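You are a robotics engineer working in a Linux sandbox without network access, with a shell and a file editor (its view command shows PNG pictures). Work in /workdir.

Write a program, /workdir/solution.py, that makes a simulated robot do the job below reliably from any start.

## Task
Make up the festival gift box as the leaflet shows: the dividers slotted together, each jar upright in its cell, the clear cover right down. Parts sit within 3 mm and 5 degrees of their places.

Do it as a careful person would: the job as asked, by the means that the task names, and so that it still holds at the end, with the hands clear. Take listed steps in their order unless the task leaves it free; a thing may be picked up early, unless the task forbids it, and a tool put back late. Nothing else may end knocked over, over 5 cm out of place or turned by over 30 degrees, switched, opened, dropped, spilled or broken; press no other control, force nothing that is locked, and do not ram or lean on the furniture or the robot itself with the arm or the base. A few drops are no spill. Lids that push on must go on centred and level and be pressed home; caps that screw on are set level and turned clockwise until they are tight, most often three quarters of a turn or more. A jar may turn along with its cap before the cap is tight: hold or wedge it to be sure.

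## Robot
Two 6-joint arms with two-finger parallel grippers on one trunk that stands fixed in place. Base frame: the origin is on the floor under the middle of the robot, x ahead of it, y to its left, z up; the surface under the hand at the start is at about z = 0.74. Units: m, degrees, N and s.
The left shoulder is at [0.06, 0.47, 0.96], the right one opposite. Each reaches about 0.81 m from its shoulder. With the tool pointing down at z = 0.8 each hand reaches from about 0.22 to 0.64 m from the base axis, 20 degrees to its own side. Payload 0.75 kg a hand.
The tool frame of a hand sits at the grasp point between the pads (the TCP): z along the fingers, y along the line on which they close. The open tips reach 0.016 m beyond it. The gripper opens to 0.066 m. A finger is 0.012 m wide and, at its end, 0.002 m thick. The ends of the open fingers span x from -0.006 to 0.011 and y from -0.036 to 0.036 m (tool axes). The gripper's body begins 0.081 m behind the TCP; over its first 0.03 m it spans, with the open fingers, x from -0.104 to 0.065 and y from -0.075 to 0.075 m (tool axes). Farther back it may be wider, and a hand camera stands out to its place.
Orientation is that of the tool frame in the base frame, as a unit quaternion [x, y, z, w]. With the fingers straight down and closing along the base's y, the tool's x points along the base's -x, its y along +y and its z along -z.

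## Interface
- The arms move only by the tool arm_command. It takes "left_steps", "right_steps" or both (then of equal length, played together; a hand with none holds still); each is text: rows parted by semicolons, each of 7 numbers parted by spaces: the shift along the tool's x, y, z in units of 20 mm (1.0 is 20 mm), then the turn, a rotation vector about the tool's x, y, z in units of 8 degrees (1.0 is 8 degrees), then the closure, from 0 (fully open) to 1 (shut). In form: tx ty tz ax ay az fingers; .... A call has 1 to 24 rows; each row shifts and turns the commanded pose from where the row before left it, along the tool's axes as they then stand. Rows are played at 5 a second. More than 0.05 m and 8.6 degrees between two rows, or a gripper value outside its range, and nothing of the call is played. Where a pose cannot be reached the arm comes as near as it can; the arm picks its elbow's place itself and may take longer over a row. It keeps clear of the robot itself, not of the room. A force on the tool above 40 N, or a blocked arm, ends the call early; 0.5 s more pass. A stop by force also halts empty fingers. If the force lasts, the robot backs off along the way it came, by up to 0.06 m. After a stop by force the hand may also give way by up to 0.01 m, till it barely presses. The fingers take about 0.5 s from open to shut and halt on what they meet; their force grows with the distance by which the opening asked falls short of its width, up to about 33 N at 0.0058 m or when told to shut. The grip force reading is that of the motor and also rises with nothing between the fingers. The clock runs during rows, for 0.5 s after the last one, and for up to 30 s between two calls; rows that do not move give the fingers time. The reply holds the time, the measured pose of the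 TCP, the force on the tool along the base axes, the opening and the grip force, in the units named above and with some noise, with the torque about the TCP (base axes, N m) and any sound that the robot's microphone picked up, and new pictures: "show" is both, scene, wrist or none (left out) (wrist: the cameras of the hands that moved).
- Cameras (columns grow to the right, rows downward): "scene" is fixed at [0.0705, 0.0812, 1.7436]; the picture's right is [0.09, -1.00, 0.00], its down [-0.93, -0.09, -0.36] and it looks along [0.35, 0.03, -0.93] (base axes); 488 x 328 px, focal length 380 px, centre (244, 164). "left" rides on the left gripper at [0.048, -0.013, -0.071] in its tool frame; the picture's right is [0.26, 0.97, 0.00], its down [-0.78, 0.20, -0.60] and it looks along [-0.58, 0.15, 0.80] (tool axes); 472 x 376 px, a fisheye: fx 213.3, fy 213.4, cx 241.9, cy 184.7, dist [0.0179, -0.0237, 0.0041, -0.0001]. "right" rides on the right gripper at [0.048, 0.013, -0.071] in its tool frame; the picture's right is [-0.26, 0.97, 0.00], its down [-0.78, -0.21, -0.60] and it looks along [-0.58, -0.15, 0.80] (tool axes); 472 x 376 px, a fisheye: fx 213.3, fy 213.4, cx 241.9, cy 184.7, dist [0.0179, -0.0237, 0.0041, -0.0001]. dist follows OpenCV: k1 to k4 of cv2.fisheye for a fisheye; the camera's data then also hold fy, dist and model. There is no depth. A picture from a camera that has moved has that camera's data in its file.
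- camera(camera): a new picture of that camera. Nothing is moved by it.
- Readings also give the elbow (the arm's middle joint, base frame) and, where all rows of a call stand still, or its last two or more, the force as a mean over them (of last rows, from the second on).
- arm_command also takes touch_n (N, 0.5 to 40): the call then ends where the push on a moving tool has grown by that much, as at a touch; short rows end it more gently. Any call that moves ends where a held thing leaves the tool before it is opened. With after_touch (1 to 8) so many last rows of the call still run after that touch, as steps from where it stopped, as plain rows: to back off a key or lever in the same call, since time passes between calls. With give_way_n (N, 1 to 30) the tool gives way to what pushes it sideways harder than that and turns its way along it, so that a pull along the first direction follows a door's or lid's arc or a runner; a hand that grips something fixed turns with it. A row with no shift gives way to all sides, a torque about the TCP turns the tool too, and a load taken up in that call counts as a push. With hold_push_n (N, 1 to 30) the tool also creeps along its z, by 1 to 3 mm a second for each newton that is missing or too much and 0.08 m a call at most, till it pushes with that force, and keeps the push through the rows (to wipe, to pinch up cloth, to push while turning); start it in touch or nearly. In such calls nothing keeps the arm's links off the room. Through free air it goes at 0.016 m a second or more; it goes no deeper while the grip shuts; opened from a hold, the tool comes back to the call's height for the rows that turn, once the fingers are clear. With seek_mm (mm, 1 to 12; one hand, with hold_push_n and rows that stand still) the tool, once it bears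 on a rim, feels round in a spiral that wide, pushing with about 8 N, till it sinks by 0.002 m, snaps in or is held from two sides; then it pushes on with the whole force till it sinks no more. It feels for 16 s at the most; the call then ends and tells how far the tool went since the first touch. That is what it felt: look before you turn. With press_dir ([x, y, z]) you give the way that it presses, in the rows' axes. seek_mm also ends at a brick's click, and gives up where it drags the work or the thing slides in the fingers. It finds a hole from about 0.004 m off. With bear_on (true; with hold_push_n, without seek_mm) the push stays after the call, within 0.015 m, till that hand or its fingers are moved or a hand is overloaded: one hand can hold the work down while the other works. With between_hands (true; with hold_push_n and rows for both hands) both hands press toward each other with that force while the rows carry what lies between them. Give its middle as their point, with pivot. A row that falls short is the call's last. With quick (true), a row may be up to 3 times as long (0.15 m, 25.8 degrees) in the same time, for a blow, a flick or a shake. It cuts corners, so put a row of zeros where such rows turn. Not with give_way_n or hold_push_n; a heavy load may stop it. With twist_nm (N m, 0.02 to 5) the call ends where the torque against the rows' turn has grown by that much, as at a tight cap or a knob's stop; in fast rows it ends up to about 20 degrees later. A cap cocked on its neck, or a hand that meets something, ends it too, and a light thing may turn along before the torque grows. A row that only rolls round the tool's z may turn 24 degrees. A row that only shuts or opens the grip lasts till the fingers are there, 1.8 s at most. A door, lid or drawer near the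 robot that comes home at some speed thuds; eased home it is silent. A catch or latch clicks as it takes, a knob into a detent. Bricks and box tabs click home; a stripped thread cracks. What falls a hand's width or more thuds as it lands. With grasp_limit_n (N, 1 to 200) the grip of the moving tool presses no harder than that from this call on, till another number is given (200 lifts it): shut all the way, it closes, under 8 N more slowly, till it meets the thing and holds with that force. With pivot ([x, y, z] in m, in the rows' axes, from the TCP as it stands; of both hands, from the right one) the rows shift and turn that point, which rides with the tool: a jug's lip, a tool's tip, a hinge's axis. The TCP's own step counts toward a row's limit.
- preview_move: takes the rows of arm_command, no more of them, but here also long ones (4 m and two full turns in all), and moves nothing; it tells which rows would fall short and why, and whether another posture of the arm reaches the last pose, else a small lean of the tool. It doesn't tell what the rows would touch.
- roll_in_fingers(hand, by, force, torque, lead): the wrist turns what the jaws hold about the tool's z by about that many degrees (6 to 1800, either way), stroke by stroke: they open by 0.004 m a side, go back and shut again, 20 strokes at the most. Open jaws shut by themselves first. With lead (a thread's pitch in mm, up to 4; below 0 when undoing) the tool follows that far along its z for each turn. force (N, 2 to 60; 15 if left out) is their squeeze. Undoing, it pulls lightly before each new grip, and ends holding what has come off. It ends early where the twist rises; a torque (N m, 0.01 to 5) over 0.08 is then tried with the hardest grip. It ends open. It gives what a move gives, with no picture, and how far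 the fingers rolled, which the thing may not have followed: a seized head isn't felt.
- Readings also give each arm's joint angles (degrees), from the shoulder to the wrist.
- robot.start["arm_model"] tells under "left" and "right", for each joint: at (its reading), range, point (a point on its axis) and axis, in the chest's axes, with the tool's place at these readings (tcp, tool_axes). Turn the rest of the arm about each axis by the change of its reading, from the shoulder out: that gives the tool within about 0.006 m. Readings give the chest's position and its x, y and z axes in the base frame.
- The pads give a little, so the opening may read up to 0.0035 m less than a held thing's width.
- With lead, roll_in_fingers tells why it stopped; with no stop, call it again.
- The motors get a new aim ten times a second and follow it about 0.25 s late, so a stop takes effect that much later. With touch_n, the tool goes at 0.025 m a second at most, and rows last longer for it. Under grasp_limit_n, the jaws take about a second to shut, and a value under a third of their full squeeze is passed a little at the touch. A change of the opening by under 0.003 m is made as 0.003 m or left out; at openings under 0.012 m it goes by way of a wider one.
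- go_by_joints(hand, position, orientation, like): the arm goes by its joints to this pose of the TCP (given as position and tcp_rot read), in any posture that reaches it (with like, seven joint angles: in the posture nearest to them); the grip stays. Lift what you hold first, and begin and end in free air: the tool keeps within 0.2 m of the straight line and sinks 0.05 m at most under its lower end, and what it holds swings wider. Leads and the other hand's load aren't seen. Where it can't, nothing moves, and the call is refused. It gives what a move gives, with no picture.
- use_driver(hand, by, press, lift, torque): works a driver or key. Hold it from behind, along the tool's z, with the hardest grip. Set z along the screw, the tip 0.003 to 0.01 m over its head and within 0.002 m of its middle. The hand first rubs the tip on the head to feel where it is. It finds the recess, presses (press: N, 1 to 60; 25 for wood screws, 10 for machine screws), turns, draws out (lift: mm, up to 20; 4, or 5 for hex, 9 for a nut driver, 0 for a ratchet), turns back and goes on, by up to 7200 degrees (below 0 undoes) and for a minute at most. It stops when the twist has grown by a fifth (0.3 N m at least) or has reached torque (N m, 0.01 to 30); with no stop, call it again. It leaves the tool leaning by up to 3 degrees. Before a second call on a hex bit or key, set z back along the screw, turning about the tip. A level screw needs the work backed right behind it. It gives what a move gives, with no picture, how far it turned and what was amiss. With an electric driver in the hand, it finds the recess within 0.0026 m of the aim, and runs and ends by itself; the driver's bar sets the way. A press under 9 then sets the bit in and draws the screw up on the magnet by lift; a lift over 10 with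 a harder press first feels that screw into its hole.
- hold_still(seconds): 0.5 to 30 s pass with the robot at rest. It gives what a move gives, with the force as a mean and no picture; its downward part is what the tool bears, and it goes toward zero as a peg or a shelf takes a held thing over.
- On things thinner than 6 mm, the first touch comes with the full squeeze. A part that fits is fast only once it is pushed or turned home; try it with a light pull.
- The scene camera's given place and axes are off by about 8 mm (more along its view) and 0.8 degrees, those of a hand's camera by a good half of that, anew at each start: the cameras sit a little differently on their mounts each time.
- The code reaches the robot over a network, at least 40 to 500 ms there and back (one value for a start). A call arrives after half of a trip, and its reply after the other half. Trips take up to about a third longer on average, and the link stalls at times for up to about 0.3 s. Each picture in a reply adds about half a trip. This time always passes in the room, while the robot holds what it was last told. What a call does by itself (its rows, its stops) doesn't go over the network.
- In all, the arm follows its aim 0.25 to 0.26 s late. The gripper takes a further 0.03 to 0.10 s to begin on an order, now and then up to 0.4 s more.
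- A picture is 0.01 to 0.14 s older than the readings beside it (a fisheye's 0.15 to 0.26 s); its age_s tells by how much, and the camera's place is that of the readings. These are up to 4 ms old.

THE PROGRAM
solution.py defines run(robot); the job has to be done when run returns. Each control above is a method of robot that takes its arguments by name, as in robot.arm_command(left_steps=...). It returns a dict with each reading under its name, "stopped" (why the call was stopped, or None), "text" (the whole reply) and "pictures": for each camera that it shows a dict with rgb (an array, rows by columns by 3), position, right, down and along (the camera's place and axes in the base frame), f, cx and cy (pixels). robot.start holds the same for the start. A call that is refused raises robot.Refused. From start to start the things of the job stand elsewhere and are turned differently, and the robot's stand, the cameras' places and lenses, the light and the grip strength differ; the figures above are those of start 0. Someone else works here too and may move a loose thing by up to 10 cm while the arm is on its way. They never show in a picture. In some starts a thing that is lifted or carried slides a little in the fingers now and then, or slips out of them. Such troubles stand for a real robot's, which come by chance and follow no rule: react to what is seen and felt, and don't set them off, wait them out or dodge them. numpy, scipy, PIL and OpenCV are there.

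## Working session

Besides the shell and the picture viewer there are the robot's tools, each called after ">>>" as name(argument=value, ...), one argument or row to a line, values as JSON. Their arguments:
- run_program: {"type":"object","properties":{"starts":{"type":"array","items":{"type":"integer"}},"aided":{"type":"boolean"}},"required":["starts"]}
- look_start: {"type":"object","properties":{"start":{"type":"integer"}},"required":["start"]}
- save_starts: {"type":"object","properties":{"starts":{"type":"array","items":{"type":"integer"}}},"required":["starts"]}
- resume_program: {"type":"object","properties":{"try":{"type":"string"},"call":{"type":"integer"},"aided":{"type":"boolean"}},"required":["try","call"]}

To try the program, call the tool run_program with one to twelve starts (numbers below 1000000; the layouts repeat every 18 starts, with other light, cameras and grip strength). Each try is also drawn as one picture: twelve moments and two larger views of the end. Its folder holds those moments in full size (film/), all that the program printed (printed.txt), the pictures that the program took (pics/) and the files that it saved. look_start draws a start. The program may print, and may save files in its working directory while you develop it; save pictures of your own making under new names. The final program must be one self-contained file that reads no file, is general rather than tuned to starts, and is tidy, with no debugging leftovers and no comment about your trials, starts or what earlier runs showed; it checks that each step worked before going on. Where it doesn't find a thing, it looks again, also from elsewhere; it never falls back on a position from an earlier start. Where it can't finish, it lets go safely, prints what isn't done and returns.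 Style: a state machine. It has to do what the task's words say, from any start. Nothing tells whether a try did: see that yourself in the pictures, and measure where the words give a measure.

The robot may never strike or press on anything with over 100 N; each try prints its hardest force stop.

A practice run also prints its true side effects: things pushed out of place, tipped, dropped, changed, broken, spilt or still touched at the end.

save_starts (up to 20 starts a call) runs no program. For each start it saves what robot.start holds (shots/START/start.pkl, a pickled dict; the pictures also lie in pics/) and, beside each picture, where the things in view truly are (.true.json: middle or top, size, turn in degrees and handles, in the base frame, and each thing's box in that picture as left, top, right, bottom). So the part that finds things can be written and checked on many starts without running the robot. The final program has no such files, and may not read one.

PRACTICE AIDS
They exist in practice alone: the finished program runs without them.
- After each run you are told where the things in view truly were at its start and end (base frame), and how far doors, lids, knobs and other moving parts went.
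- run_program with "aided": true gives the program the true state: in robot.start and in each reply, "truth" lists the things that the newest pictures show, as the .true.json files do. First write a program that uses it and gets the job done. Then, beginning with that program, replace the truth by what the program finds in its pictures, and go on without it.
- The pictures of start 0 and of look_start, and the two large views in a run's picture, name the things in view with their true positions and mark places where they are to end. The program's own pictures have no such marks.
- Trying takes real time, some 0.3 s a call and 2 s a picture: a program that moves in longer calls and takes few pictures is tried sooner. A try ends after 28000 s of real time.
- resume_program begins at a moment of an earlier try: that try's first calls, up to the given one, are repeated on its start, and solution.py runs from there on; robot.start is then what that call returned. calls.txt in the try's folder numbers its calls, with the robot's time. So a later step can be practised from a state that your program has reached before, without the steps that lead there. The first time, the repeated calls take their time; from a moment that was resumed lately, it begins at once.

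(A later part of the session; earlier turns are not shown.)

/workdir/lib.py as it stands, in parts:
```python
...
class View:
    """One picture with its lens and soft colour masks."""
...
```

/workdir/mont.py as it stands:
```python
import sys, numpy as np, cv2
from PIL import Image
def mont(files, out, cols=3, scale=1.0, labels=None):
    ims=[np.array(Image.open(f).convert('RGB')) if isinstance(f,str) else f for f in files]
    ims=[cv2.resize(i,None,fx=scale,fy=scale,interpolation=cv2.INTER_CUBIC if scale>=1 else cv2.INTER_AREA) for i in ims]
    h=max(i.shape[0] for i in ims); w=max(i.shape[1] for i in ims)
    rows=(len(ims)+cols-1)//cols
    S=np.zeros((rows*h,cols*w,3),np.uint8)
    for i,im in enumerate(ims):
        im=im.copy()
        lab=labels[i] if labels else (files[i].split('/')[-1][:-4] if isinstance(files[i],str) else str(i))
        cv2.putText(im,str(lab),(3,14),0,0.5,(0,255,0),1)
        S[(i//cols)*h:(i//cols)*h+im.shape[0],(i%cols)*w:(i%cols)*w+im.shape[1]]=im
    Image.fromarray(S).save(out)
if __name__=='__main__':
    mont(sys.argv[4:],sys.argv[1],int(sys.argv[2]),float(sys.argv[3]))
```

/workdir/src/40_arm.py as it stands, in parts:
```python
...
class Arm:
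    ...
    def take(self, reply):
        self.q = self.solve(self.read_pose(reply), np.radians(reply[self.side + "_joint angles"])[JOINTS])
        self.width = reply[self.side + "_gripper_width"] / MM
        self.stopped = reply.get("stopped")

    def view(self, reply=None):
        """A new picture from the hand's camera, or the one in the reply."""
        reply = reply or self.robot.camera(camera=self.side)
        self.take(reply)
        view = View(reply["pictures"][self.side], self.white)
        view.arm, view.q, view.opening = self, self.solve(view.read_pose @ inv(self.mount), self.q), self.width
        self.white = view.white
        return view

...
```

```bash
cd /workdir && cat src/60_job.py dbg.py dv.py ov.py build.py
```

```text
# ---------------------------------------------------------------- the job

TRAVEL_Z = TABLE_Z + 135 * MM
PITCH = 2 * GROOVE_AT
PAD = np.array([3.0, 0.0, 0.0]) * MM


def raised(target, height):
    return pose(UP * height * MM) @ target


def rectangle(place, half):
    """Points round a level rectangle."""
    t = np.linspace(-1, 1, 25)
    edges = np.vstack([np.c_[t, t * 0 + s] for s in (-1, 1)] + [np.c_[t * 0 + s, t] for s in (-1, 1)])
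    return apply(place, np.c_[edges * half * MM, np.zeros(len(edges))])


def gap(place, points):
    """How far (mm) the points stay from the plinth of a box in that place."""
    return np.abs(apply(inv(place), points)[:, :2]).max(1).min() / MM - PLINTH


def between(a, b, share):
    return flat(*(a[:3, 3] + share * (b[:3, 3] - a[:3, 3])), yaw_of(a) + share * wrap(yaw_of(b) - yaw_of(a)))


def grasp(point, heading, lean, depth):
    """The tool's pose with the fingertips that many mm under a point, and the pads astride it."""
    rotation = hand_down(heading, lean)
    tips = rotation @ (PAD + [0, 0, 16 * MM])
    return pose(point - tips + rotation[:, 2] * depth * MM / np.cos(lean), rotation)


def seat_of(number):
    """Where a divider belongs in the box: 0 and 1 with their slots up, 2 and 3 across them."""
    return flat(0, 0, 0, number // 2 * 90 * DEG) @ pose(np.array([0, GROOVE_AT * (1 - number % 2 * 2), FLOOR]) * MM)


def by_corners(near, far):
    """A divider's pose in its seat's frame from its lower corners: near (along, aside, up), far (aside, up); mm."""
    rotation = rot(UP * (far[0] - near[1]) / LENGTH) @ rot([0, (near[2] - far[1]) / LENGTH, 0])
    return pose((np.array(near) - [LENGTH / 2, 0, 0]) * MM, rotation) @ pose((LENGTH / 2 * MM, 0, 0))


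def corners_of(t):
    """How far (mm) a divider's two lower corners are from where they are in its seat."""
    ends = np.array([(-LENGTH / 2, 0, 0), (LENGTH / 2, 0, 0)])
    return apply(t, ends * MM) / MM - ends


class Job:
    def __init__(self, robot):
        self.robot = robot
        self.left, self.right = Arm(robot, "left"), Arm(robot, "right")
        self.scene = Scene([self.left, self.right], ["box", "board"])
        self.racked, self.seated = [0, 1, 2, 3], []
        self.jars, self.cover = [], None
        self.box = self.held = None
        self.models = {}

    # ---- moving about

    def travel(self, arm, target, within=None):
        """Up, across and down to the target."""
        here = arm.tool()
        stops = [raised(t, (TRAVEL_Z - t[2, 3]) / MM) if t[2, 3] < TRAVEL_Z - 15 * MM else None for t in (here, target)]
        if np.linalg.norm(here[:2, 3] - target[:2, 3]) < 15 * MM:
            stops = []
        stops = [self.within_reach(arm, t) for t in stops if t is not None] + [target]
        arm.reach(*stops, within=within) if within else arm.move(*stops)

    @staticmethod
    def within_reach(arm, target):
        """The pose, drawn towards the shoulder if the arm is too short for it."""
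        inward = unit((arm.shoulder - target[:3, 3]) * [1, 1, 0])
        return pose(inward * max(0, arm.stretch(target) - REACH - 8 * MM)) @ target

    def make_room(self, arm):
        """Parks the other hand."""
        self.park(self.left if arm is self.right else self.right)

    def park(self, arm):
        target = arm.down_at(np.array([0.27, 0.75 * arm.shoulder[1], 0.98]))
        if arm.miss(target) > 40:
            self.travel(arm, target)

    def look(self, arm, point, distance, heading=None, least=0.0, ahead=10.0):
        """A picture with the point that many mm away and degrees ahead of the fingers' direction."""
        heading = arm.azimuth(point) if heading is None else heading
        for lean in np.arange(least, 50 * DEG, 2 * DEG):
            rotation = hand_down(heading, lean)
            ray = rotation @ [-np.sin(ahead * DEG), 0, np.cos(ahead * DEG)]
            target = pose(point - ray * distance * MM - rotation @ arm.mount[:3, 3], rotation)
            target[2, 3] = max(target[2, 3], TRAVEL_Z - 20 * MM)
            if arm.stretch(target) < REACH:
                break
        self.travel(arm, target)
        return arm.view()

    # ---- seeing

    def model(self, blocks):
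        key = repr(blocks)
        if key not in self.models:
            self.models[key] = Solid(blocks)
        return self.models[key]

    def see_box(self, view):
        blocks = box_blocks()
        for number in self.seated:
            ends = apply(seat_of(number), np.array([(-LENGTH, -THICKNESS, 0), (LENGTH, THICKNESS, 2 * HEIGHT)]) * MM / 2)
            blocks.append((*(ends / MM).round(2), ""))
        place = self.scene.sight(view, "box", self.model(blocks), search_box, 0.45)
        self.box = self.box if place is None else place
        return place

    def see_board(self, view):
        return self.scene.sight(view, "board", self.model(board_blocks(self.racked)), search_board, 0.4)

    def see_cover(self, view):
        camera = camera_of(view)
        guess = search_cover(view, camera, BOARD_TOP)
        if guess is not None:
            fit = best_fit(view, Cover(), inv(camera) @ guess, spread(8, 8, 6, 3, 3, 4), (12, 8, 5, 4, 3, 2), 4)
            note("cover", view, fit)
            if fit.share > 0.28:
                self.cover = camera @ fit.pose
                return self.cover
        return None

    def see_jars(self, view):
        camera = camera_of(view)
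        for paint, point in search_lids(view, camera, TRAY_FLOOR + JAR_HEIGHT):
            fit = Fit(view, Lid(paint), inv(camera) @ pose(point), spread(5, 5, 2, 1, 1, 0.1), (8, 5, 4, 3, 2))
            note("lid", view, fit)
            point = (camera @ fit.pose)[:3, 3]
            if fit.share > 0.3:
                self.jars = [jar for jar in self.jars if np.linalg.norm(jar[1] - point) > 35 * MM] + [(paint, point)]

    # ---- states

    def survey(self):
        left, right, scene = self.left, self.right, self.scene
        for arm in (right, left):
            view = arm.view(self.robot.start)
            scene.measure_fingers(view)
            self.see_box(view)
            self.see_board(view) if arm is right else self.see_jars(view)
        self.make_room(right)
        board = scene.where("board")
        view = self.look(right, apply(board, [0.08, 0, 0.05]), 250, yaw_of(board) + 20 * DEG)
        self.see_board(view), self.see_cover(view)
        for turn in (-30, 25):
            point = scene.where("box")[:3, 3]
            view = self.look(right, point, 260, right.azimuth(point) + turn * DEG)
            self.see_box(view), self.see_board(view)
        self.make_room(left)
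        view = self.look(left, np.mean([point for _, point in self.jars], 0), 260, least=10 * DEG)
        self.see_box(view), self.see_jars(view)
        for turn in (40, -40):
            point = scene.where("box")[:3, 3]
            view = self.look(left, point, 220, left.azimuth(point) + turn * DEG)
            self.see_box(view), self.see_jars(view)
        return self.pull_box

    def strain(self, place):
        """The largest lean that the hands need for a box in that place."""
        leans = []
        for number in range(4):
            seat = place @ seat_of(number)
            leans.append((self.right, apply(seat, [-PITCH * MM, 0, 0]), yaw_of(seat), 0))
        leans.append((self.right, place[:3, 3], None, 15))
        leans += [(self.left, apply(place, np.array([PITCH, -PITCH, 0]) * MM), None, 10)]
        worst = 0
        for arm, point, heading, extra in leans:
            excess = np.linalg.norm((point - arm.shoulder)[:2]) + extra * MM - REACH + 10 * MM
            worst = max(worst, excess / 0.2 / (1 if heading is None else max(np.cos(heading - arm.azimuth(point)), 0.1)))
        return worst

    def work_place(self, box):
        """A free place on the table in which both hands reach the box well."""
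        (x, y), size, angle = cv2.minAreaRect(np.float32([point[:2] / MM for _, point in self.jars]))
        tray = rectangle(flat(x * MM, y * MM, 0, angle * DEG), np.array(size) / 2 + TRAY_MARGIN)
        fixed = np.vstack([tray, rectangle(self.scene.where("board"), BOARD_HALF)])
        things = fixed if self.cover is None else np.vstack([fixed, rectangle(self.cover, COVER_HALF)])
        front = fixed[:, 0].min()
        places = []
        for yaw in np.arange(-6, 31, 6) * DEG:
            for x in front + PLINTH * MM * (abs(np.cos(yaw)) + abs(np.sin(yaw))) + np.array([0, 15, 30, 60]) * MM:
                places += [flat(x, y, TABLE_Z, yaw) for y in np.arange(-0.1, 0.25, 0.006)]
        places = [place for place in places if gap(place, things) > 12]
        places.sort(key=lambda t: self.strain(t) + 0.3 * np.linalg.norm(t[:2, 3] - box[:2, 3]) - gap(t, things) * MM)
        for place in places:
            if all(gap(between(box, place, share), things) > min(5, gap(box, things)) for share in (0.25, 0.5, 0.75)):
                return place
        raise Trouble("there is no room for the box within reach")

    def pull_box(self):
        arm, scene = self.left, self.scene
        self.make_room(arm)
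        goal = self.work_place(scene.where("box"))
        note("goal", xyy(goal), self.strain(goal) / DEG, self.strain(scene.where("box")) / DEG)
        if self.strain(scene.where("box")) < self.strain(goal) + 5 * DEG:
            return self.fetch_divider

        def pinch(place, lean):
            return grasp(apply(place, np.array([-(WALL_IN + WALL_OUT) / 2, 0, RIM]) * MM), yaw_of(place) - 90 * DEG,
                         lean, 15)

        box = scene.where("box")
        lean = max(arm.lean_for(pinch(t, 0)[:3, 3], yaw_of(t) - 90 * DEG) for t in (box, goal)) + 2 * DEG
        arm.opening = 30
        for height in (70, 25, 0):
            target = raised(pinch(box, lean), height)
            self.travel(arm, target, within=4) if height else arm.reach(target, within=3, step=12)
            seen = self.see_box(arm.view())
            if seen is None or np.linalg.norm(seen[:3, 3] - box[:3, 3]) > 8 * MM:
                self.travel(arm, raised(arm.tool(), 80))
                return self.pull_box
            box = scene.where("box")
        arm.grip(0, grasp_limit_n=25)
        note("pinch", arm.width)
        hold = inv(box) @ arm.tool()
        arm.move(raised(goal @ hold, 1), step=10, free=False)
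        arm.grip(30)
        scene.put("box", arm.tool() @ inv(hold), 10)
        arm.move(raised(arm.tool(), 40), step=15)
        arm.opening = OPEN
        self.see_box(self.look(arm, scene.where("box")[:3, 3], 220))
        return self.pull_box

    def fetch_divider(self):
        arm, scene = self.right, self.scene
        if len(self.seated) == 4:
            return None
        self.make_room(arm)
        number = len(self.seated)
        rack = self.racked[0]
        seat = scene.where("box") @ seat_of(number)
        lean = arm.lean_for(apply(seat, np.array([-PITCH, 0, HEIGHT + 45]) * MM), yaw_of(seat), 5 * DEG) + DEG
        arm.opening = 20

        def standing(board):
            return board @ flat(RACK[rack] * MM, 0, BOARD_TOP * MM, 90 * DEG)

        def pinch(board):
            divider = standing(board)
            return grasp(apply(divider, np.array([-PITCH, 0, HEIGHT]) * MM), yaw_of(divider), lean, 13)

        board = scene.where("board")
        for height in (80, 25):
            self.travel(arm, raised(pinch(board), height), within=3)
            board = self.see_board(arm.view())
        arm.reach(pinch(board), within=1.2, step=10)
        board = self.see_board(arm.view())
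        arm.grip(0, grasp_limit_n=200)
        self.held = inv(arm.tool()) @ standing(board)
        self.held[1, 3] = 0
        note("grip", arm.width, lean / DEG)
        self.racked.remove(rack)
        scene.loosen("board", 3)
        arm.move(raised(arm.tool(), 20), step=10, free=False)
        return self.seat_divider

    def see_held(self, view, model, covariance):
        lens = view.arm.lens()
        fit = best_fit(view, model, inv(lens) @ self.held, covariance, (12, 8, 5, 3, 2, 2), 3)
        note("held", view, fit)
        self.held = lens @ fit.pose
        return fit

    def seat_divider(self):
        arm, scene, number = self.right, self.scene, len(self.seated)
        model = self.model(divider_blocks(number < 2))
        depth = RIM - FLOOR

        def target(near, far):
            return self.box @ seat_of(number) @ by_corners(near, far) @ inv(self.held)

        def now():
            return corners_of(inv(self.box @ seat_of(number)) @ arm.tool() @ self.held)

        def look():
            view = arm.view()
            before = now()
            self.see_box(view)
            self.see_held(view, model, spread(3, 0.5, 2.5, 0.8, 2, 0.5))
            note("corners", before.ravel(), now().ravel())
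            return now()

        self.box = scene.where("box")
        self.travel(arm, target((0, 0, depth + 35), (0, depth + 35)))
        look()
        arm.reach(target((0.7, 0, depth + 8), (0, depth + 14)), within=1.5, step=12)
        look()
        for aside in (0, 0.7, -0.7, 1.4, -1.4, 0):
            arm.reach(target((0.7, aside, depth + 2), (aside, depth + 11)), within=0.7, step=6)
            arm.move(target((0.7, aside, depth - 4), (aside, depth + 5)), step=3, free=False)
            scene.loosen("box", 1)
            if look()[0, 2] < depth - 1.8:
                break
        else:
            raise Trouble("near end")
        for aside in (0, 0.7, -0.7, 1.4, -1.4, 0):
            arm.reach(target((-0.5, 0, depth - 5), (aside, depth + 2)), within=0.7, step=6)
            arm.move(target((-0.3, 0, depth - 6), (aside, depth - 4)), step=3, free=False)
            scene.loosen("box", 1)
            if look()[1, 2] < depth - 1.8:
                break
        else:
            raise Trouble("far end")
        for height in (17, 10, 4, -1):
            arm.move(target((0, 0, height), (0, height)), step=4, free=False)
            scene.loosen("box", 1)
            look()
        arm.grip(14)
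        self.seated.append(number)
        arm.move(raised(arm.tool(), 35), step=12)
        scene.loosen("box", 2)
        self.see_box(arm.view())
        return self.fetch_divider


def run(robot):
    job = Job(robot)
    state = job.survey
    while state:
        note("state", state.__name__)
        state = state()


import pickle, time, traceback
np.set_printoptions(suppress=True, precision=2, linewidth=200)
LOG = open('log.txt', 'w'); REC = []; CALLS = [0, 0.0]; LAST = {}
def xyy(t): return np.r_[t[:3,3]/MM,yaw_of(t)/DEG].round(1)
def note(kind, *a):
    if len(a) == 2 and isinstance(a[0], View):
        v, f = a
        REC.append(dict(kind=kind, call=v.call, side=v.arm.side, meta=v.meta, white=v.white, q=v.q, errors=v.arm.errors.copy(), camera=camera_of(v), lens=v.arm.lens(),
                        opening=v.opening, pose=f.pose, guess=f.pose @ inv(to_pose(f.six)), share=f.share, info=f.info, points=f.matches.points, errs=f.errors, model=f.model, truth=v.truth))
        a = ('%s %s sh %.2f sup %.0f sur %.1f' % (v.arm.side[0], f.model, f.share, f.support, f.surprise), f.six / np.repeat([MM, DEG], 3), xyy(camera_of(v) @ f.pose))
        if kind == 'lid': return
    print(CALLS[0], '%.0f' % CALLS[1], kind, *[round(x, 2) if isinstance(x, float) else x for x in a], file=LOG, flush=True)
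class Spy:
    def __init__(s, robot): s.r = robot; s.start = robot.start; s.Refused = robot.Refused; LAST['d'] = robot.start
    def __getattr__(s, name):
        def call(**kw):
            d = getattr(s.r, name)(**kw); CALLS[0] += 1; CALLS[1] = d.get('t', 0); LAST['d'] = d
            if d.get('stopped'): note('STOP', d['stopped'], d['text'][:300].replace('\n', ' | '))
            elif name == 'arm_command' and not d['text'].startswith('t:'): note('TEXT', d['text'].split('\nt:')[0][:300])
            return d
        return call
_view, _move, _run, _fit = Arm.view, Arm.move, run, Fit.__init__
def fit_init(s, view, model, *a, **k):
    _fit(s, view, model, *a, **k); s.model = type(model).__name__ + (':' + model.paints[0] if isinstance(model, Solid) else ':' + getattr(model, 'paint', ''))
def view(s, reply=None):
    v = _view(s, reply); d = reply or LAST['d']; v.call = 0 if reply else CALLS[0]; v.truth = d.get('truth')
    v.meta = {k: x for k, x in d['pictures'][s.side].items() if k != 'rgb'}
    return v
def move(s, *t, **k):
    a = s.tool(); _move(s, *t, **k); b = s.tool()
    note('move', s.side[0], '' if k.get('free', True) else 'C', '%.0f' % (np.linalg.norm(t[-1][:3,3]-a[:3,3])/MM), xyy(b)[:3], 'err', (b[:3,3]-t[-1][:3,3])/MM, rotvec(b[:3,:3]@t[-1][:3,:3].T)/DEG, 'F', LAST['d'][s.side+'_ft_force'])
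Arm.view, Arm.move, Fit.__init__ = view, move, fit_init
def run(robot):
    t0 = time.time()
    try:
        _run(Spy(robot))
    except Exception:
        note('CRASH', traceback.format_exc()); print(traceback.format_exc()[-600:])
    print('real %.0f cpu %.0f' % (time.time() - t0, time.process_time()))
    pickle.dump(REC, open('rec.pkl', 'wb'))
from lib import *
import pickle,json,time,glob
from PIL import Image
from mont import mont
np.set_printoptions(suppress=True,precision=2,linewidth=170)
def big(v,sc=2): return cv2.resize(v.rgb.astype(np.uint8),None,fx=sc,fy=sc,interpolation=cv2.INTER_CUBIC)
def dots(im,px,col,sc=2,r=1):
    for q in (px+0.5)*sc-0.5:
        if np.abs(q).max()<1e4: cv2.circle(im,(int(round(q[0]*16)),int(round(q[1]*16))),int(r*12),col,-1,cv2.LINE_AA,4)
    return im
def show(v,fits,sc=2):
    im=big(v,sc)
    for f in fits if isinstance(fits,(list,tuple)) else [fits]:
        px=v.pixels(apply(f.pose,f.matches.points)); g=np.abs(f.errors)<0.8
        dots(im,px[g],(0,255,0),sc); dots(im,px[~g],(0,128,255),sc)
    return im
def truth(start,name):
    T={}
    for c in ['scene','left','right']:
        for t in json.load(open(f'/workdir/shots/{start%18}/pics/000_{c}.true.json'))['things']:
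            if name in t['name']: T[tuple(t['centre'])]=t
    return [T[k] for k in sorted(T)]
class Fake:
    def __init__(s,start): s.start=start
def load(st): return pickle.load(open(f'/workdir/shots/{st}/start.pkl','rb'))
import lib
NOTES=[]
lib.note=lambda *a: NOTES.append(a)
U6=np.repeat([MM,DEG],3)
def xyy(t): return np.r_[t[:3,3]/MM,yaw_of(t)/DEG].round(1)
def tpose(st,name,k=0):
    t=truth(st,name)[k]; return flat(*t['centre'][:2],0.74,t['yaw']*DEG)
def rec(run): return pickle.load(open(f'/workdir/runs/{run}/rec.pkl','rb'))
def view_of(run,r):
    p=dict(r['meta']); p['rgb']=np.array(Image.open(f"/workdir/runs/{run}/pics/{r['call']:03d}_{r['side']}.png").convert('RGB')); return View(p,r['white'])
def show_rec(run,rs,sc=2):
    v=view_of(run,rs[0]); im=big(v,sc)
    for r in rs:
        px=v.pixels(apply(r['pose'],r['points'])); g=np.abs(r['errs'])<0.8
        dots(im,px[g],(0,255,0) if r['kind']!='held' else (0,255,255),sc); dots(im,px[~g],(0,64,255),sc)
    return im
from dv import *
import sys
# ov.py run cols scale crop calls...
run=sys.argv[1]; R=rec(run); sc=float(sys.argv[3]); ims=[]
x0,y0,x1,y1=[int(int(x)*sc) for x in sys.argv[4].split(',')] if sys.argv[4]!='-' else (0,0,9999,9999)
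for c in sys.argv[5:]: ims.append(show_rec(run,[r for r in R if r['call']==int(c)],sc)[y0:y1,x0:x1])
mont(ims,'v/a.png',int(sys.argv[2]),1,sys.argv[5:])
import glob,sys
def source(): return ''.join(open(f).read() for f in sorted(glob.glob('/workdir/src/*.py')))
if __name__=='__main__':
    s=source(); open('/workdir/lib.py','w').write(s)
    if len(sys.argv)>1:
        for f in sys.argv[1:]:
            if f!='final': s+='\n\n'+open(f).read()
        open('/workdir/solution.py','w').write(s)
```

```bash
cd /workdir && ls runs/ runs/010_start0 runs/010_start0/pics && cat runs/010_start0/calls.txt | cut -c1-200 && cat runs/010_start0/log.txt
```

```text
runs/:
002_start1
003_start0
004_start0
005_start0
006_start0
007_start0
008_start0
008_start13
008_start4
009_start0
009_start4
010_start0
010_start4

runs/010_start0:
calls.txt
film
film.png
log.txt
pics
printed.txt
rec.pkl
solution.py

runs/010_start0/pics:
000_left.json
000_left.png
000_right.json
000_right.png
000_scene.json
000_scene.png
004_right.json
004_right.png
1 4.7 s arm_command
2 8.9 s arm_command
3 9.1 s camera
0 0 state survey
0 0 measure r Fingers: sh 0.97 sup 66 sur 3.6 [  4.19   3.04 -11.35   0.09  -0.01  -0.21] [ 348.2  -23.6  966.1 -179.7]
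0 0 measure r Solid:red sh 0.88 sup 456 sur 6.8 [-0.19  1.53  7.94  2.16 -3.6  -2.45] [474.8  64.  747.9  -2.5]
0 0 measure r Solid:wood sh 0.84 sup 549 sur 0.9 [-1.37  0.01 -0.8   0.15 -0.45 -0.21] [ 413.6 -217.4  739.2   -2.2]
0 0 measure l Fingers: sh 0.94 sup 64 sur 1.3 [ 2.87  1.48 -1.27 -0.16 -0.17  0.5 ] [ 333.6  250.7 1039.   179.5]
0 0 measure l Solid:red sh 0.79 sup 352 sur 6.5 [27.96 16.66 -5.68 -0.02  0.21  7.31] [479.2  63.2 734.3   5.3]
1 5 move l  137 [271.2 352.2 973.5] err [ 1.2  -0.2  -6.53] [ 0.24  1.35 -0.17] F [1.3, -1.7, -0.7]
2 9 move r  251 [ 506.6 -232.3  961.5] err [-0.18 -0.7  -3.74] [0.37 0.85 0.12] F [-4.6, -2.4, -3.3]
3 0 CRASH Traceback (most recent call last):
  File "solution.py", line 1259, in run
    _run(Spy(robot))
    ~~~~^^^^^^^^^^^^
  File "solution.py", line 1219, in run
    state = state()
  File "solution.py", line 1041, in survey
    view = self.look(right, apply(board, [0.08, 0, 0.05]), 250, yaw_of(board) + 20 * DEG)
  File "solution.py", line 988, in look
    return arm.view()
           ~~~~~~~~^^
  File "solution.py", line 1249, in view
    v = _view(s, reply); d = reply or LAST['d']; v.call = 0 if reply else CALLS[0]; v.truth = d.get('truth')
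  File "solution.py", line 714, in view
    self.take(reply)
    ~~~~~~~~~^^^^^^^
  File "solution.py", line 707, in take
    self.q = self.solve(self.read_pose(reply), np.radians(reply[self.side + "_joint angles"])[JOINTS])
                        ~~~~~~~~~~~~~~^^^^^^^
  File "solution.py", line 704, in read_pose
    return pose(reply[self.side + "_position"], Rotation.from_quat(reply[self.side + "_tcp_rot"]).as_matrix())
                ~~~~~^^^^^^^^^^^^^^^^^^^^^^^^^
KeyError: 'right_position'
```

View /workdir/start0/pics/000_scene.png

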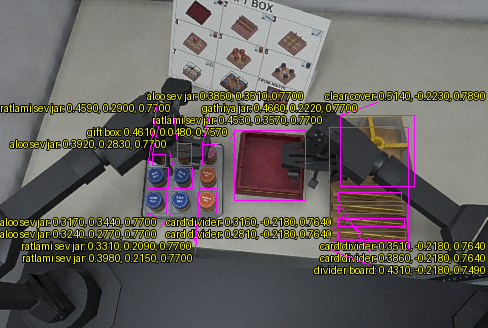

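```bash
cd /workdir && ls runs/009_start0/pics | head -20 && head -20 runs/009_start0/calls.txt && cat runs/010_start0/pics/004_right.json | head -50
```

```text
000_left.json
000_left.png
000_right.json
000_right.png
000_scene.json
000_scene.png
1 1.4 s arm_command
2 3.5 s arm_command
3 34.2 s hold_still
4 64.9 s hold_still
5 65.8 s arm_command
6 66.8 s arm_command
7 67.7 s arm_command
8 68.6 s arm_command
9 70.3 s arm_command
10 72.0 s arm_command
11 73.7 s arm_command
12 77.0 s arm_command
13 77.9 s arm_command
14 81.2 s arm_command
15 82.9 s arm_command
16 83.8 s arm_command
17 84.8 s arm_command
18 85.7 s arm_command
19 89.0 s arm_command
20 90.8 s arm_command
{"position": [0.4649, -0.2287, 1.0277], "right": [-0.0538, 0.9985, 0.009], "down": [0.7667, 0.0354, 0.6411], "along": [0.6398, 0.0414, -0.7674], "f": 213.3, "cx": 241.9, "cy": 184.7, "fy": 213.4, "dist": [0.0179, -0.0237, 0.0041, -0.0001], "model": "fisheye", "age_s": 0.208}
```

```bash
cd /workdir && python3 - <<'E'
import re
p='src/40_arm.py'; s=open(p).read()
s=s.replace('''        self.take(reply)
        view = View(reply["pictures"][self.side], self.white)''','''        view = View(reply["pictures"][self.side], self.white)''')
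open(p,'w').write(s)
p='dbg.py'; s=open(p).read()
s=s.replace("CALLS[1] = d.get('t', 0); LAST['d'] = d","CALLS[1] = d.get('t', CALLS[1]); LAST['d'] = d\n            if 'left_position' in d: LAST['r'] = d")
s=s.replace("'F', LAST['d'][s.side+'_ft_force']","'F', LAST['r'][s.side+'_ft_force']")
open(p,'w').write(s)
p='dv.py'; s=open(p).read()
s=s.replace("{r['call']:03d}","{r['call']+(r['call']>0):03d}")
open(p,'w').write(s)
E
python3 build.py dbg.py
```

```text
(no output)
```

>>> run_program(
  starts=[0,4],
  aided=true,
)

```text
start 0: the program ran to its end; ended at 341 s after 190 calls; force stops 0; side effects: none; picture: runs/011_start0/film.png
truly, at the start (base frame, m): gift box middle [0.461, 0.048, 0.757], turned -90.0 degrees; card divider middle [0.281, -0.218, 0.764], turned -90.0 degrees; card divider middle [0.316, -0.218, 0.764], turned -90.0 degrees; card divider middle [0.351, -0.218, 0.764], turned -90.0 degrees; card divider middle [0.386, -0.218, 0.764], turned -90.0 degrees; aloo sev jar middle [0.392, 0.283, 0.77], turned -109.0 degrees; ratlami sev jar middle [0.453, 0.357, 0.77], turned -72.0 degrees; aloo sev jar middle [0.317, 0.344, 0.77], turned -85.0 degrees; ratlami sev jar middle [0.331, 0.209, 0.77], turned -98.0 degrees; gathiya jar middle [0.466, 0.222, 0.77], turned -61.0 degrees; ratlami sev jar middle [0.459, 0.29, 0.77], turned -74.0 degrees; aloo sev jar middle [0.324, 0.277, 0.77], turned -87.0 degrees; ratlami sev jar middle [0.398, 0.215, 0.77], turned -100.0 degrees; aloo sev jar middle [0.385, 0.351, 0.77], turned -63.0 degrees; clear cover middle [0.514, -0.223, 0.789], turned -173.0 degrees; divider board middle [0.431, -0.218, 0.749], turned -90.0 degrees
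truly, at the end (base frame, m): 
real 509 cpu 16

start 4: the program ran to its end; ended at 316 s after 181 calls; force stops 0; side effects: none; picture: runs/011_start4/film.png
truly, at the start (base frame, m): gift box middle [0.474, 0.037, 0.757], turned -169.0 degrees; card divider middle [0.281, -0.219, 0.764], turned -91.0 degrees; card divider middle [0.316, -0.22, 0.764], turned -91.0 degrees; card divider middle [0.351, -0.221, 0.764], turned -91.0 degrees; card divider middle [0.386, -0.222, 0.764], turned -91.0 degrees; aloo sev jar middle [0.382, 0.282, 0.77], turned -117.0 degrees; ratlami sev jar middle [0.452, 0.347, 0.77], turned -80.0 degrees; aloo sev jar middle [0.316, 0.352, 0.77], turned -93.0 degrees; ratlami sev jar middle [0.311, 0.217, 0.77], turned -106.0 degrees; gathiya jar middle [0.447, 0.211, 0.77], turned -69.0 degrees; ratlami sev jar middle [0.45, 0.279, 0.77], turned -82.0 degrees; aloo sev jar middle [0.314, 0.284, 0.77], turned -95.0 degrees; ratlami sev jar middle [0.379, 0.214, 0.77], turned -108.0 degrees; aloo sev jar middle [0.384, 0.35, 0.77], turned -71.0 degrees; clear cover middle [0.504, -0.225, 0.789], turned -91.0 degrees; jar tray middle [0.382, 0.282, 0.746], turned -92.0 degrees
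truly, at the end (base frame, m): gift box middle [0.349, 0.039, 0.757], turned 179.0 degrees; card divider middle [0.349, 0.065, 0.759], turned 179.0 degrees; card divider middle [0.348, 0.012, 0.759], turned 179.0 degrees; card divider middle [0.322, 0.038, 0.759], turned -91.0 degrees; card divider middle [0.376, 0.038, 0.759], turned -91.0 degrees; aloo sev jar middle [0.382, 0.282, 0.77], turned -117.0 degrees; ratlami sev jar middle [0.452, 0.347, 0.77], turned -80.0 degrees; aloo sev jar middle [0.316, 0.352, 0.77], turned -93.0 degrees; ratlami sev jar middle [0.311, 0.217, 0.77], turned -106.0 degrees; gathiya jar middle [0.447, 0.211, 0.77], turned -69.0 degrees; ratlami sev jar middle [0.45, 0.279, 0.77], turned -82.0 degrees; aloo sev jar middle [0.314, 0.284, 0.77], turned -95.0 degrees; ratlami sev jar middle [0.379, 0.214, 0.77], turned -108.0 degrees; aloo sev jar middle [0.384, 0.35, 0.77], turned -71.0 degrees; clear cover middle [0.507, -0.224, 0.789], turned -91.0 degrees; divider board middle [0.431, -0.223, 0.749], turned -91.0 degrees
real 466 cpu 15
```

```bash
cd /workdir && cut -c1-210 runs/011_start4/log.txt | head -150
```

```text
0 0 state survey
0 0 measure r Fingers: sh 0.95 sup 65 sur 2.8 [-5.48 -5.51  6.47  0.12  0.07 -0.15] [ 351.8  -74.7 1015.4 -179.6]
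0 0 measure r Solid:red sh 0.91 sup 450 sur 8.3 [ 3.9   1.87  1.01  3.95  2.97 -0.32] [456.1  47.5 741.    8.8]
0 0 measure r Solid:wood sh 0.86 sup 541 sur 1.6 [ 1.28  2.49 -0.05 -0.51  0.25  0.58] [ 431.4 -227.6  740.    -1.4]
0 0 measure l Fingers: sh 0.99 sup 67 sur 0.6 [ 0.31 -2.84  0.43 -0.09 -0.09  0.23] [ 402.8  365.5 1048.9  179.8]
0 0 measure l Solid:red sh 0.78 sup 514 sur 2.0 [-11.85   4.81  -2.49  -0.27  -0.42  -1.79] [462.8  34.4 737.5   8.5]
1 5 move l  150 [270.9 353.3 974.7] err [ 0.91  0.79 -5.31] [ 0.69  1.02 -0.32] F [3.2, -1.4, -0.9]
2 9 move r  244 [ 518.  -235.8  960.2] err [-0.1  -0.41 -5.45] [ 0.53  0.77 -0.03] F [7.6, 3.8, 2.8]
3 9 measure r Solid:wood sh 0.38 sup 62 sur 0.9 [-1.46 -1.58 -0.99 -0.04  0.07 -0.26] [ 428.2 -224.7  739.    -1.5]
3 9 measure r Solid:wood sh 0.40 sup 101 sur 4.3 [30.22 -4.1  -0.21 -0.19 -0.46  0.69] [ 452.6 -235.2  739.8   -1.3]
3 9 cover r Cover: sh 0.41 sup 115 sur 1.0 [ 0.13  1.12 -5.44 -0.32  0.7  -1.41] [ 502.6 -226.4  744.6   -1.4]
4 14 move r  261 [430.    7.2 921.5] err [-0.44  0.61  2.42] [-0.49 -0.47 -0.04] F [-3.2, -6.2, -2.6]
5 14 measure r Solid:red sh 0.90 sup 541 sur 0.7 [-0.76  0.6  -0.05  0.09  0.38  0.1 ] [470.3  36.2 739.9  10.8]
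5 14 measure r Solid:wood sh 0.77 sup 173 sur 1.8 [-0.26 -1.88 -0.6   0.14 -0.03 -0.17] [ 431.8 -224.8  739.4   -1.2]
6 19 move r  49 [471.3 -21.5 916.7] err [ 0.4  -0.95 -0.6 ] [-0.01 -0.04 -0.07] F [-2.8, -2.9, -2.2]
7 19 measure r Solid:red sh 0.89 sup 536 sur 0.6 [-0.61 -0.11 -0.96 -0.26  0.05  0.05] [471.4  35.3 739.   11. ]
7 19 measure r Solid:wood sh 0.51 sup 16 sur 0.2 [-0.45 -0.11 -0.25 -0.03  0.08  0.04] [ 430.5 -224.2  739.8   -1.2]
8 25 move r  393 [ 268.7 -353.2  975. ] err [-1.33 -0.75 -5.03] [ 0.12  0.95 -0.14] F [0.9, 0.5, -2.5]
9 28 move l  112 [367.8 298.8 978.8] err [-0.9   0.42 -0.38] [0.07 0.08 0.29] F [-0.5, 1.0, -0.6]
10 28 measure l Solid:red sh 0.72 sup 331 sur 1.0 [ 1.25 -1.42  0.36 -0.12 -0.07  0.06] [473.2  34.6 740.4  10.9]
11 32 move l  283 [461.9  50.1 883.4] err [-0.38 -0.13 -2.87] [0.37 0.12 0.01] F [1.3, 0.1, -2.1]
12 32 measure l Solid:red sh 0.79 sup 378 sur 5.6 [-1.57  0.62  6.37 -0.13  0.32  0.03] [469.6  36.2 746.4  11. ]
13 38 move l  22 [485.9  56.9 885.3] err [ 0.91 -0.76  0.19] [ 0.3  -0.24  0.1 ] F [6.5, -6.6, -0.6]
14 38 measure l Solid:red sh 0.82 sup 397 sur 0.7 [-0.01  0.98 -0.17  0.34  0.19 -0.1 ] [472.9  37.1 739.8  10.4]
14 38 state pull_box
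14 38 goal [352.3  38.  740.    0. ] 10.93 35.71
15 42 move l  108 [391.6  21.2 845.1] err [-1.73  3.22 -1.02] [ 0.23  0.24 -0.03] F [-3.9, 4.2, -1.6]
16 42 measure l Solid:red sh 0.84 sup 359 sur 1.8 [-0.18 -0.8   1.45 -0.11  0.15 -0.07] [473.5  35.  741.5  10.4]
17 44 move l  44 [393.6  18.3 799.5] err [ 0.35  0.34 -1.64] [0.02 0.17 0.  ] F [-2.9, 4.0, -2.1]
18 44 measure l Solid:red sh 0.67 sup 220 sur 0.4 [-0.15  0.17  0.29  0.02  0.22 -0.04] [473.3  35.9 740.3  10.4]
19 47 move l  23 [394.1  17.7 774.8] err [ 0.61 -0.18 -1.26] [-0.23  0.05  0.  ] F [1.7, -1.0, -1.6]
20 47 measure l Solid:red sh 0.68 sup 179 sur 0.3 [-0.15 -0.23  0.05  0.07  0.18 -0.1 ] [473.5  35.4 740.1  10.3]
21 49 pinch 7.7
22 54 move l C 125 [271.   34.7 779.5] err [-0.03 -0.22  3.32] [-0.26 -0.29  0.05] F [-2.4, 4.0, -2.3]
24 58 move l  40 [273.4  34.  826.8] err [ 1.37 -0.63  7.02] [-0.6  -0.72  0.26] F [0.9, -1.3, 0.0]
25 62 move l  113 [370.1  37.5 882.6] err [ 0.06  0.58 -3.68] [ 0.6   0.32 -0.34] F [0.2, -0.2, -1.3]
26 62 measure l Solid:red sh 0.84 sup 415 sur 0.2 [ 0.42  0.46 -0.07 -0.16 -0.08 -0.07] [353.9  38.2 739.9  -0. ]
26 62 state pull_box
26 62 goal [352.3  38.  740.    0. ] 10.94 11.49
26 62 state fetch_divider
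27 68 move l  345 [270.9 351.3 979.5] err [ 0.9  -1.18 -0.53] [-0.45 -0.27 -0.48] F [0.8, -1.6, -1.6]
28 72 move r  141 [ 280.7 -266.4  866.1] err [0.98 4.18 4.88] [ 0.75 -0.65  0.61] F [0.5, 0.4, 1.1]
29 74 move r  7 [ 280.3 -270.1  862. ] err [0.62 0.45 0.76] [ 0.05 -0.17 -0.14] F [2.3, 1.3, 0.6]
30 74 measure r Solid:wood sh 0.73 sup 423 sur 1.1 [ 0.86 -1.57  0.51  0.04  0.01 -0.06] [ 431.8 -225.7  740.5   -1.6]
31 76 move r  55 [ 280.6 -271.4  806.7] err [-0.56 -0.13  0.05] [-0.04  0.12  0.19] F [0.6, 0.4, -1.3]
32 76 measure r Solid:wood sh 0.72 sup 338 sur 2.4 [-0.27  1.81 -0.86  0.03  0.13  0.23] [ 432.  -222.3  739.1   -1.2]
33 79 move r  26 [ 279.3 -269.5  781.6] err [-0.81  1.14  0.59] [ 0.11 -0.04  0.28] F [-1.2, 0.2, -0.3]
34 80 move r  2 [ 280.  -270.6  781.2] err [-0.18  0.06  0.21] [-0.05 -0.01 -0.21] F [-1.3, -1.1, -0.3]
35 80 measure r Solid:wood sh 0.67 sup 296 sur 1.6 [-0.42  1.19 -0.54  0.18  0.09  0.21] [ 431.1 -223.2  739.5   -1.3]
36 82 grip 1.9 8.0
37 84 move r C 20 [ 279.3 -270.5  800.1] err [-0.22  0.2  -1.2 ] [ 0.05  0.24 -0.07] F [2.5, 2.2, -1.1]
37 84 state seat_divider
39 92 move r  339 [306.3  64.  837.2] err [ 2.95 -0.82 -4.4 ] [-0.59 -0.95 -0.59] F [5.2, 13.5, 0.1]
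40 92 measure r Solid:red sh 0.89 sup 386 sur 1.3 [-0.9   0.58  0.51  0.07  0.15  0.36] [352.7  38.6 740.5   0.4]
40 92 held r Solid:gold sh 0.42 sup 17 sur 0.2 [ 0.79  0.03 -0.44 -0.05 -0.49 -0.1 ] [358.2  62.9 805.6  -0.6]
40 92 corners [ 3.48 -0.83 59.58  3.45 -2.5  62.3 ] [ 5.07 -0.75 57.76  4.98 -3.7  62.26]
41 95 move r  21 [300.3  64.7 819.3] err [-1.52 -0.02  2.33] [0.07 0.02 0.03] F [-2.6, -4.9, -1.8]
42 96 move r  3 [302.5  64.9 820.1] err [0.63 0.17 3.09] [ 0.4   0.02 -0.05] F [-0.5, -0.1, -1.5]
43 98 move r  3 [301.3  65.2 817.8] err [-0.55  0.49  0.75] [ 0.09 -0.1  -0.19] F [0.9, 5.0, -1.6]
44 98 measure r Solid:red sh 0.86 sup 370 sur 0.6 [-0.25  0.42  0.67  0.13 -0.    0.13] [353.2  38.7 740.7   0.3]
44 98 held r Solid:gold sh 0.55 sup 19 sur 0.0 [ 0.1  -0.01 -0.19  0.05  0.04  0.  ] [353.6  65.6 786.9   0.2]
44 98 corners [ 0.21  0.65 38.2   0.09  0.09 44.48] [ 0.39  0.39 37.85  0.29 -0.12 43.64]
45 100 move r  6 [301.9  64.3 815.1] err [ 0.89 -0.55  3.31] [0.19 0.12 0.05] F [-3.4, -8.6, -1.0]
46 102 move r  3 [302.1  65.6 815.9] err [1.07 0.76 4.13] [ 0.32 -0.01 -0.07] F [-1.6, -6.1, -2.2]
47 104 move r  4 [301.3  64.6 809.9] err [ 0.26 -0.31 -1.91] [ 0.01 -0.11 -0.16] F [3.2, 7.2, -1.4]
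48 105 move r  2 [302.1  66.4 815.9] err [1.08 1.49 4.1 ] [ 0.24 -0.25 -0.32] F [4.8, 9.9, 0.1]
49 107 move r  4 [300.7  65.4 812. ] err [-0.25  0.57  0.24] [0.2  0.   0.08] F [1.5, 2.3, -1.7]
50 109 move r C 6 [301.1  64.1 807. ] err [ 0.15 -0.81  1.19] [-0.11 -0.11 -0.14] F [-3.3, -7.6, -1.3]
51 109 measure r Solid:red sh 0.80 sup 347 sur 0.5 [-0.21 -0.14  0.74  0.09 -0.    0.13] [353.2  38.2 740.7   0.3]
51 109 held r Solid:gold sh 0.54 sup 18 sur 0.0 [ 0.25 -0.02 -0.08  0.08 -0.2  -0.  ] [354.2  64.2 777.4   0.1]
51 109 corners [ 0.91 -0.81 26.64  0.64 -1.19 35.94] [ 1.27 -0.44 26.02  0.97 -0.95 35.85]
52 112 move r  2 [300.4  63.4 803.8] err [ 0.4  -1.11 -0.95] [-0.17  0.15 -0.22] F [-3.5, -7.6, -2.9]
53 113 move r  2 [300.7  65.4 807. ] err [0.74 0.85 2.28] [ 0.38 -0.18  0.06] F [2.1, 4.3, -0.8]
54 115 move r  3 [300.3  64.9 806.3] err [0.27 0.33 1.57] [ 0.15 -0.07  0.03] F [3.8, 11.0, -0.4]
55 117 move r  2 [299.8  63.4 802.7] err [-0.21 -1.19 -2.02] [-0.19  0.05  0.03] F [-0.6, -3.4, -2.1]
56 118 move r  2 [300.1  64.9 804.7] err [ 0.07  0.31 -0.05] [ 0.05  0.04 -0.09] F [3.1, 8.8, -0.3]
57 121 move r C 2 [300.5  64.  802.9] err [-0.72 -0.61  0.05] [-0.15  0.01  0.05] F [0.6, 0.8, -1.2]
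58 121 measure r Solid:red sh 0.76 sup 356 sur 0.9 [-1.45  0.07  0.34  0.09  0.05  0.06] [351.8  38.3 740.3   0.3]
58 121 held r Solid:gold sh 0.38 sup 15 sur 0.0 [ 0.04 -0.03  0.14  0.05 -0.12 -0.01] [352.2  64.4 771.1   0.6]
58 121 corners [-1.03 -0.71 23.55 -1.04 -0.57 25.52] [ 0.39 -0.81 23.63  0.37 -0.73 26.05]
59 123 move r C 7 [300.7  64.3 796.1] err [ 0.03 -0.38  0.45] [ 0.08 -0.02  0.18] F [3.0, 8.2, -1.0]
60 123 measure r Solid:red sh 0.70 sup 353 sur 0.4 [-0.38 -0.51  0.37  0.11  0.09  0.02] [351.8  37.7 740.4   0.3]
60 123 held r Solid:gold sh 0.31 sup 15 sur 0.0 [ 0.3  -0.03 -0.01  0.08 -0.27  0.  ] [352.4  64.6 763.7   0.6]
60 123 corners [ 0.04 -0.43 17.44  0.04  0.09 17.51] [ 0.38  0.07 16.85  0.38  0.6  17.8 ]
61 125 move r C 7 [300.5  64.2 788.5] err [-0.08  0.04 -0.54] [ 0.16 -0.09 -0.1 ] F [6.0, 12.8, -1.2]
62 125 measure r Solid:red sh 0.71 sup 344 sur 0.5 [-0.5   0.43  0.13  0.08  0.07 -0.26] [351.5  38.2 740.1   0.1]
62 125 held r Solid:gold sh 0.29 sup 13 sur 0.2 [ 0.37 -0.06  0.3   0.17 -0.56 -0.02] [352.5  64.3 755.7   0.3]
62 125 corners [-0.03  0.18  9.42 -0.03 -0.1   9.67] [ 0.63 -0.78  9.08  0.62 -0.36 10.91]
63 128 move r C 6 [300.6  64.8 785.5] err [ 0.4  -0.22  2.5 ] [-0.02 -0.08  0.06] F [3.3, 5.9, -0.3]
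64 128 measure r Solid:red sh 0.74 sup 339 sur 0.1 [-0.41  0.13  0.06  0.04  0.08 -0.07] [351.2  38.2 740.1   0.1]
64 128 held r Solid:gold sh 0.22 sup 11 sur 0.0 [ 0.24 -0.02  0.14  0.07 -0.26 -0.03] [352.5  64.8 752.5   0.2]
64 128 corners [ 0.44 -0.26  6.46  0.44 -0.08  6.69] [ 0.98 -0.3   6.25  0.98 -0.18  7.26]
65 130 move r C 7 [300.   65.4 778.3] err [0.09 0.25 0.28] [ 0.18 -0.22  0.22] F [5.4, 13.8, 0.0]
66 130 measure r Solid:red sh 0.69 sup 318 sur 0.5 [-0.59  0.53  0.23  0.06 -0.06 -0.22] [350.7  38.7 740.2  -0.1]
66 130 held r Solid:gold sh 0.17 sup 9 sur 0.1 [ 0.71  0.04 -0.09 -0.06  0.11 -0.06] [352.5  65.5 745.1   0.3]
66 130 corners [ 0.23  0.24 -0.84  0.22  0.87 -0.2 ] [ 1.35 -0.41 -0.78  1.35  0.6  -0.81]
68 135 move r  35 [300.4  65.3 820.6] err [0.36 0.88 7.1 ] [ 0.43 -0.08 -0.22] F [-3.6, -8.2, -0.9]
69 135 measure r Solid:red sh 0.86 sup 382 sur 0.0 [-0.36 -0.14 -0.08 -0.01  0.05 -0.02] [350.5  38.4 739.9  -0.1]
69 135 state fetch_divider
71 142 move r  340 [ 313.7 -272.2  858.1] err [-1.32 -0.3  -3.09] [ 0.21  0.75 -0.1 ] F [2.3, 3.3, -1.5]
72 144 move r  3 [ 314.8 -272.1  860.8] err [-0.23 -0.18 -0.47] [-0.03 -0.02  0.01] F [1.3, -0.4, -1.8]
73 144 measure r Solid:wood sh 0.70 sup 337 sur 0.4 [ 0.47  0.28 -0.76 -0.05  0.04  0.05] [ 431.8 -224.2  739.2   -1.5]
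74 147 move r  55 [ 316.8 -269.7  808.8] err [1.03 1.84 2.96] [ 0.61 -0.46  0.17] F [0.1, 0.1, -0.4]
75 148 move r  4 [ 316.4 -270.4  807. ] err [0.6  1.05 1.21] [ 0.22 -0.38  0.02] F [1.4, 0.6, 0.3]
76 148 measure r Solid:wood sh 0.66 sup 285 sur 0.6 [-0.58 -0.02 -0.66  0.11 -0.01  0.09] [ 431.4 -224.   739.3   -1.4]
77 151 move r  27 [ 315.  -271.5  781.2] err [-0.19  0.27  0.55] [0.06 0.03 0.24] F [2.9, 2.0, -0.2]
78 151 measure r Solid:wood sh 0.67 sup 264 sur 0.5 [-0.48  0.32 -0.24  0.22 -0.03  0.03] [ 431.2 -223.7  739.8   -1.4]
79 153 grip 1.9 6.0
80 155 move r C 20 [ 312.7 -271.5  800.7] err [-1.83 -0.37 -0.79] [-0.11  0.24  0.26] F [-1.3, 0.3, -1.4]
80 155 state seat_divider
82 162 move r  286 [301.3   9.5 841.3] err [ 0.82 -2.15 -0.66] [-0.72 -0.86 -0.28] F [-2.7, -4.3, -1.7]
83 162 measure r Solid:red sh 0.89 sup 416 sur 0.3 [ 0.23  0.22  0.52 -0.01  0.11 -0.03] [350.8  38.6 740.5  -0.1]
83 162 held r Solid:gold sh 0.35 sup 19 sur 0.1 [ 0.17 -0.07 -0.19 -0.12 -0.1   0.05] [351.9   8.9 810.3  -0.3]
83 162 corners [ 1.31 -2.4  63.36  1.29 -3.17 65.83] [ 1.15 -2.81 62.34  1.12 -3.35 65.38]
84 165 move r  24 [299.2  13.5 816.7] err [-0.97  1.63 -0.13] [ 0.19  0.11 -0.07] F [0.6, -0.2, -1.5]
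85 167 move r  2 [300.9  14.6 820.8] err [0.76 2.7  3.99] [ 0.87 -0.23 -0.02] F [4.3, 6.7, 0.3]
86 168 move r  5 [300.   12.7 817.4] err [-0.18  0.88  0.62] [ 0.31 -0.12 -0.05] F [-1.2, -1.6, -1.2]
87 168 measure r Solid:red sh 0.87 sup 427 sur 0.1 [ 0.19  0.07  0.32  0.03  0.09 -0.04] [350.9  38.5 740.3  -0.1]
87 168 held r Solid:gold sh 0.37 sup 18 sur 0.1 [-0.02  0.   -0.31 -0.17  0.54  0.05] [351.6  12.8 787.2  -0. ]
87 168 corners [ 0.58  1.08 38.06  0.46  0.92 44.39] [ 0.47  1.03 38.6   0.4   1.08 43.35]
88 171 move r  6 [298.8  11.7 809.9] err [-0.48 -0.06 -1.12] [-0.05  0.03  0.02] F [1.7, 3.2, 0.6]
89 172 move r  1 [298.9  12.1 812.2] err [-0.38  0.36  1.19] [ 0.19 -0.09 -0.08] F [0.3, -1.8, -0.1]
90 174 move r  1 [298.1  10.5 808.8] err [-1.22 -1.18 -2.2 ] [-0.39  0.14 -0.01] F [-0.8, -2.5, -1.2]
91 176 move r  3 [299.   12.7 812.3] err [-0.31  0.96  1.28] [ 0.29 -0.09  0.05] F [2.5, 6.6, 0.0]
92 177 move r  2 [298.6  11.  810.7] err [-0.72 -0.76 -0.29] [-0.28  0.02 -0.01] F [2.0, 3.1, -1.3]
93 179 move r C 6 [298.4  11.6 805.1] err [-0.93 -0.13  0.11] [-0.15 -0.07  0.06] F [0.6, -0.1, -1.4]
94 179 measure r Solid:red sh 0.84 sup 401 sur 0.1 [-0.09  0.09  0.28 -0.01  0.03  0.05] [350.7  38.5 740.3  -0. ]
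94 179 held r Solid:gold sh 0.53 sup 18 sur 0.1 [ 0.33 -0.04 -0.05  0.1  -0.51  0.04] [351.1  11.9 775.9   0.1]
94 179 corners [-0.19 -0.24 25.57 -0.45 -0.06 34.76] [ 0.38 -0.32 24.83  0.05 -0.22 35.3 ]
95 182 move r  1 [298.8  12.  804.1] err [0.55 0.07 0.  ] [ 0.06 -0.19 -0.1 ] F [3.3, 4.3, 0.1]
96 184 move r C 2 [299.2  11.9 801.9] err [-0.26  0.01 -0.26] [-0.05  0.13 -0.06] F [0.0, -1.6, -2.2]
97 184 measure r Solid:red sh 0.76 sup 414 sur 0.3 [-0.6  -0.21  0.34  0.04  0.   -0.09] [350.1  38.3 740.3  -0.1]
97 184 held r Solid:gold sh 0.34 sup 19 sur 0.0 [ 0.11 -0.03 -0.12  0.09 -0.28  0.04] [350.5  11.6 770.2  -0. ]
97 184 corners [-0.63  0.01 23.3  -0.64 -0.15 24.95] [ 0.1   0.04 22.71  0.09  0.27 25.07]
98 186 move r C 6 [299.2  11.4 794.5] err [-0.36 -0.41 -1.16] [-0.16  0.11  0.09] F [0.3, 1.7, -0.2]
99 186 measure r Solid:red sh 0.77 sup 411 sur 0.5 [-1.09 -0.14 -0.04  0.    0.05 -0.13] [349.1  38.1 740.   -0.2]
99 186 held r Solid:gold sh 0.31 sup 18 sur 0.0 [ 0.18 -0.04 -0.04  0.08 -0.29  0.01] [349.7  11.5 762.2  -0. ]
99 186 corners [-0.42 -0.55 15.9  -0.42 -0.29 15.59] [ 0.75 -0.68 15.67  0.75 -0.1  16.31]
100 189 move r C 6 [299.2  12.2 789.4] err [0.52 0.23 0.74] [ 0.07 -0.09  0.13] F [-1.2, -1.3, -1.5]
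101 189 measure r Solid:red sh 0.77 sup 405 sur 0.3 [-0.29  0.28  0.04  0.08  0.08 -0.22] [349.1  38.5 740.   -0.4]
101 189 held r Solid:gold sh 0.25 sup 16 sur 0.0 [ 0.29 -0.01 -0.08 -0.01  0.05 -0.01] [349.9  11.9 756.5  -0.1]
101 189 corners [ 0.57  0.21 10.69  0.57  0.58 10.95] [ 0.99 -0.34 10.6   0.98  0.53 10.82]
102 192 move r C 7 [298.   12.5 784.6] err [-0.21  0.22  1.85] [-0.11 -0.07  0.22] F [-0.5, -2.1, 0.0]
103 192 measure r Solid:red sh 0.82 sup 397 sur 0.6 [-0.63  0.63  0.08  0.19  0.01 -0.17] [348.6  39.  740.1  -0.5]
103 192 held r Solid:gold sh 0.25 sup 15 sur 0.1 [-0.09 -0.06 -0.08  0.14 -0.56  0.02] [349.2  12.3 751.7  -0.1]
103 192 corners [-0.17  0.04  5.81 -0.17  0.67  6.  ] [ 0.38 -0.78  5.03  0.37  0.25  6.64]
104 194 move r C 6 [298.3  12.8 780.3] err [ 0.27 -0.17  1.99] [-0.11  0.02  0.25] F [-3.6, -7.9, -0.9]
105 194 measure r Solid:red sh 0.82 sup 393 sur 0.1 [-0.3  -0.06 -0.02  0.02  0.01 -0.15] [348.5  38.7 740.   -0.6]
105 194 held r Solid:gold sh 0.23 sup 14 sur 0.1 [ 0.89  0.03 -0.07 -0.04  0.37 -0.01] [349.8  12.4 746.6  -0.2]
105 194 corners [ 0.26 -0.37  1.    0.26  0.34  0.95] [ 1.36 -0.33  1.44  1.36  0.69  0.34]
```

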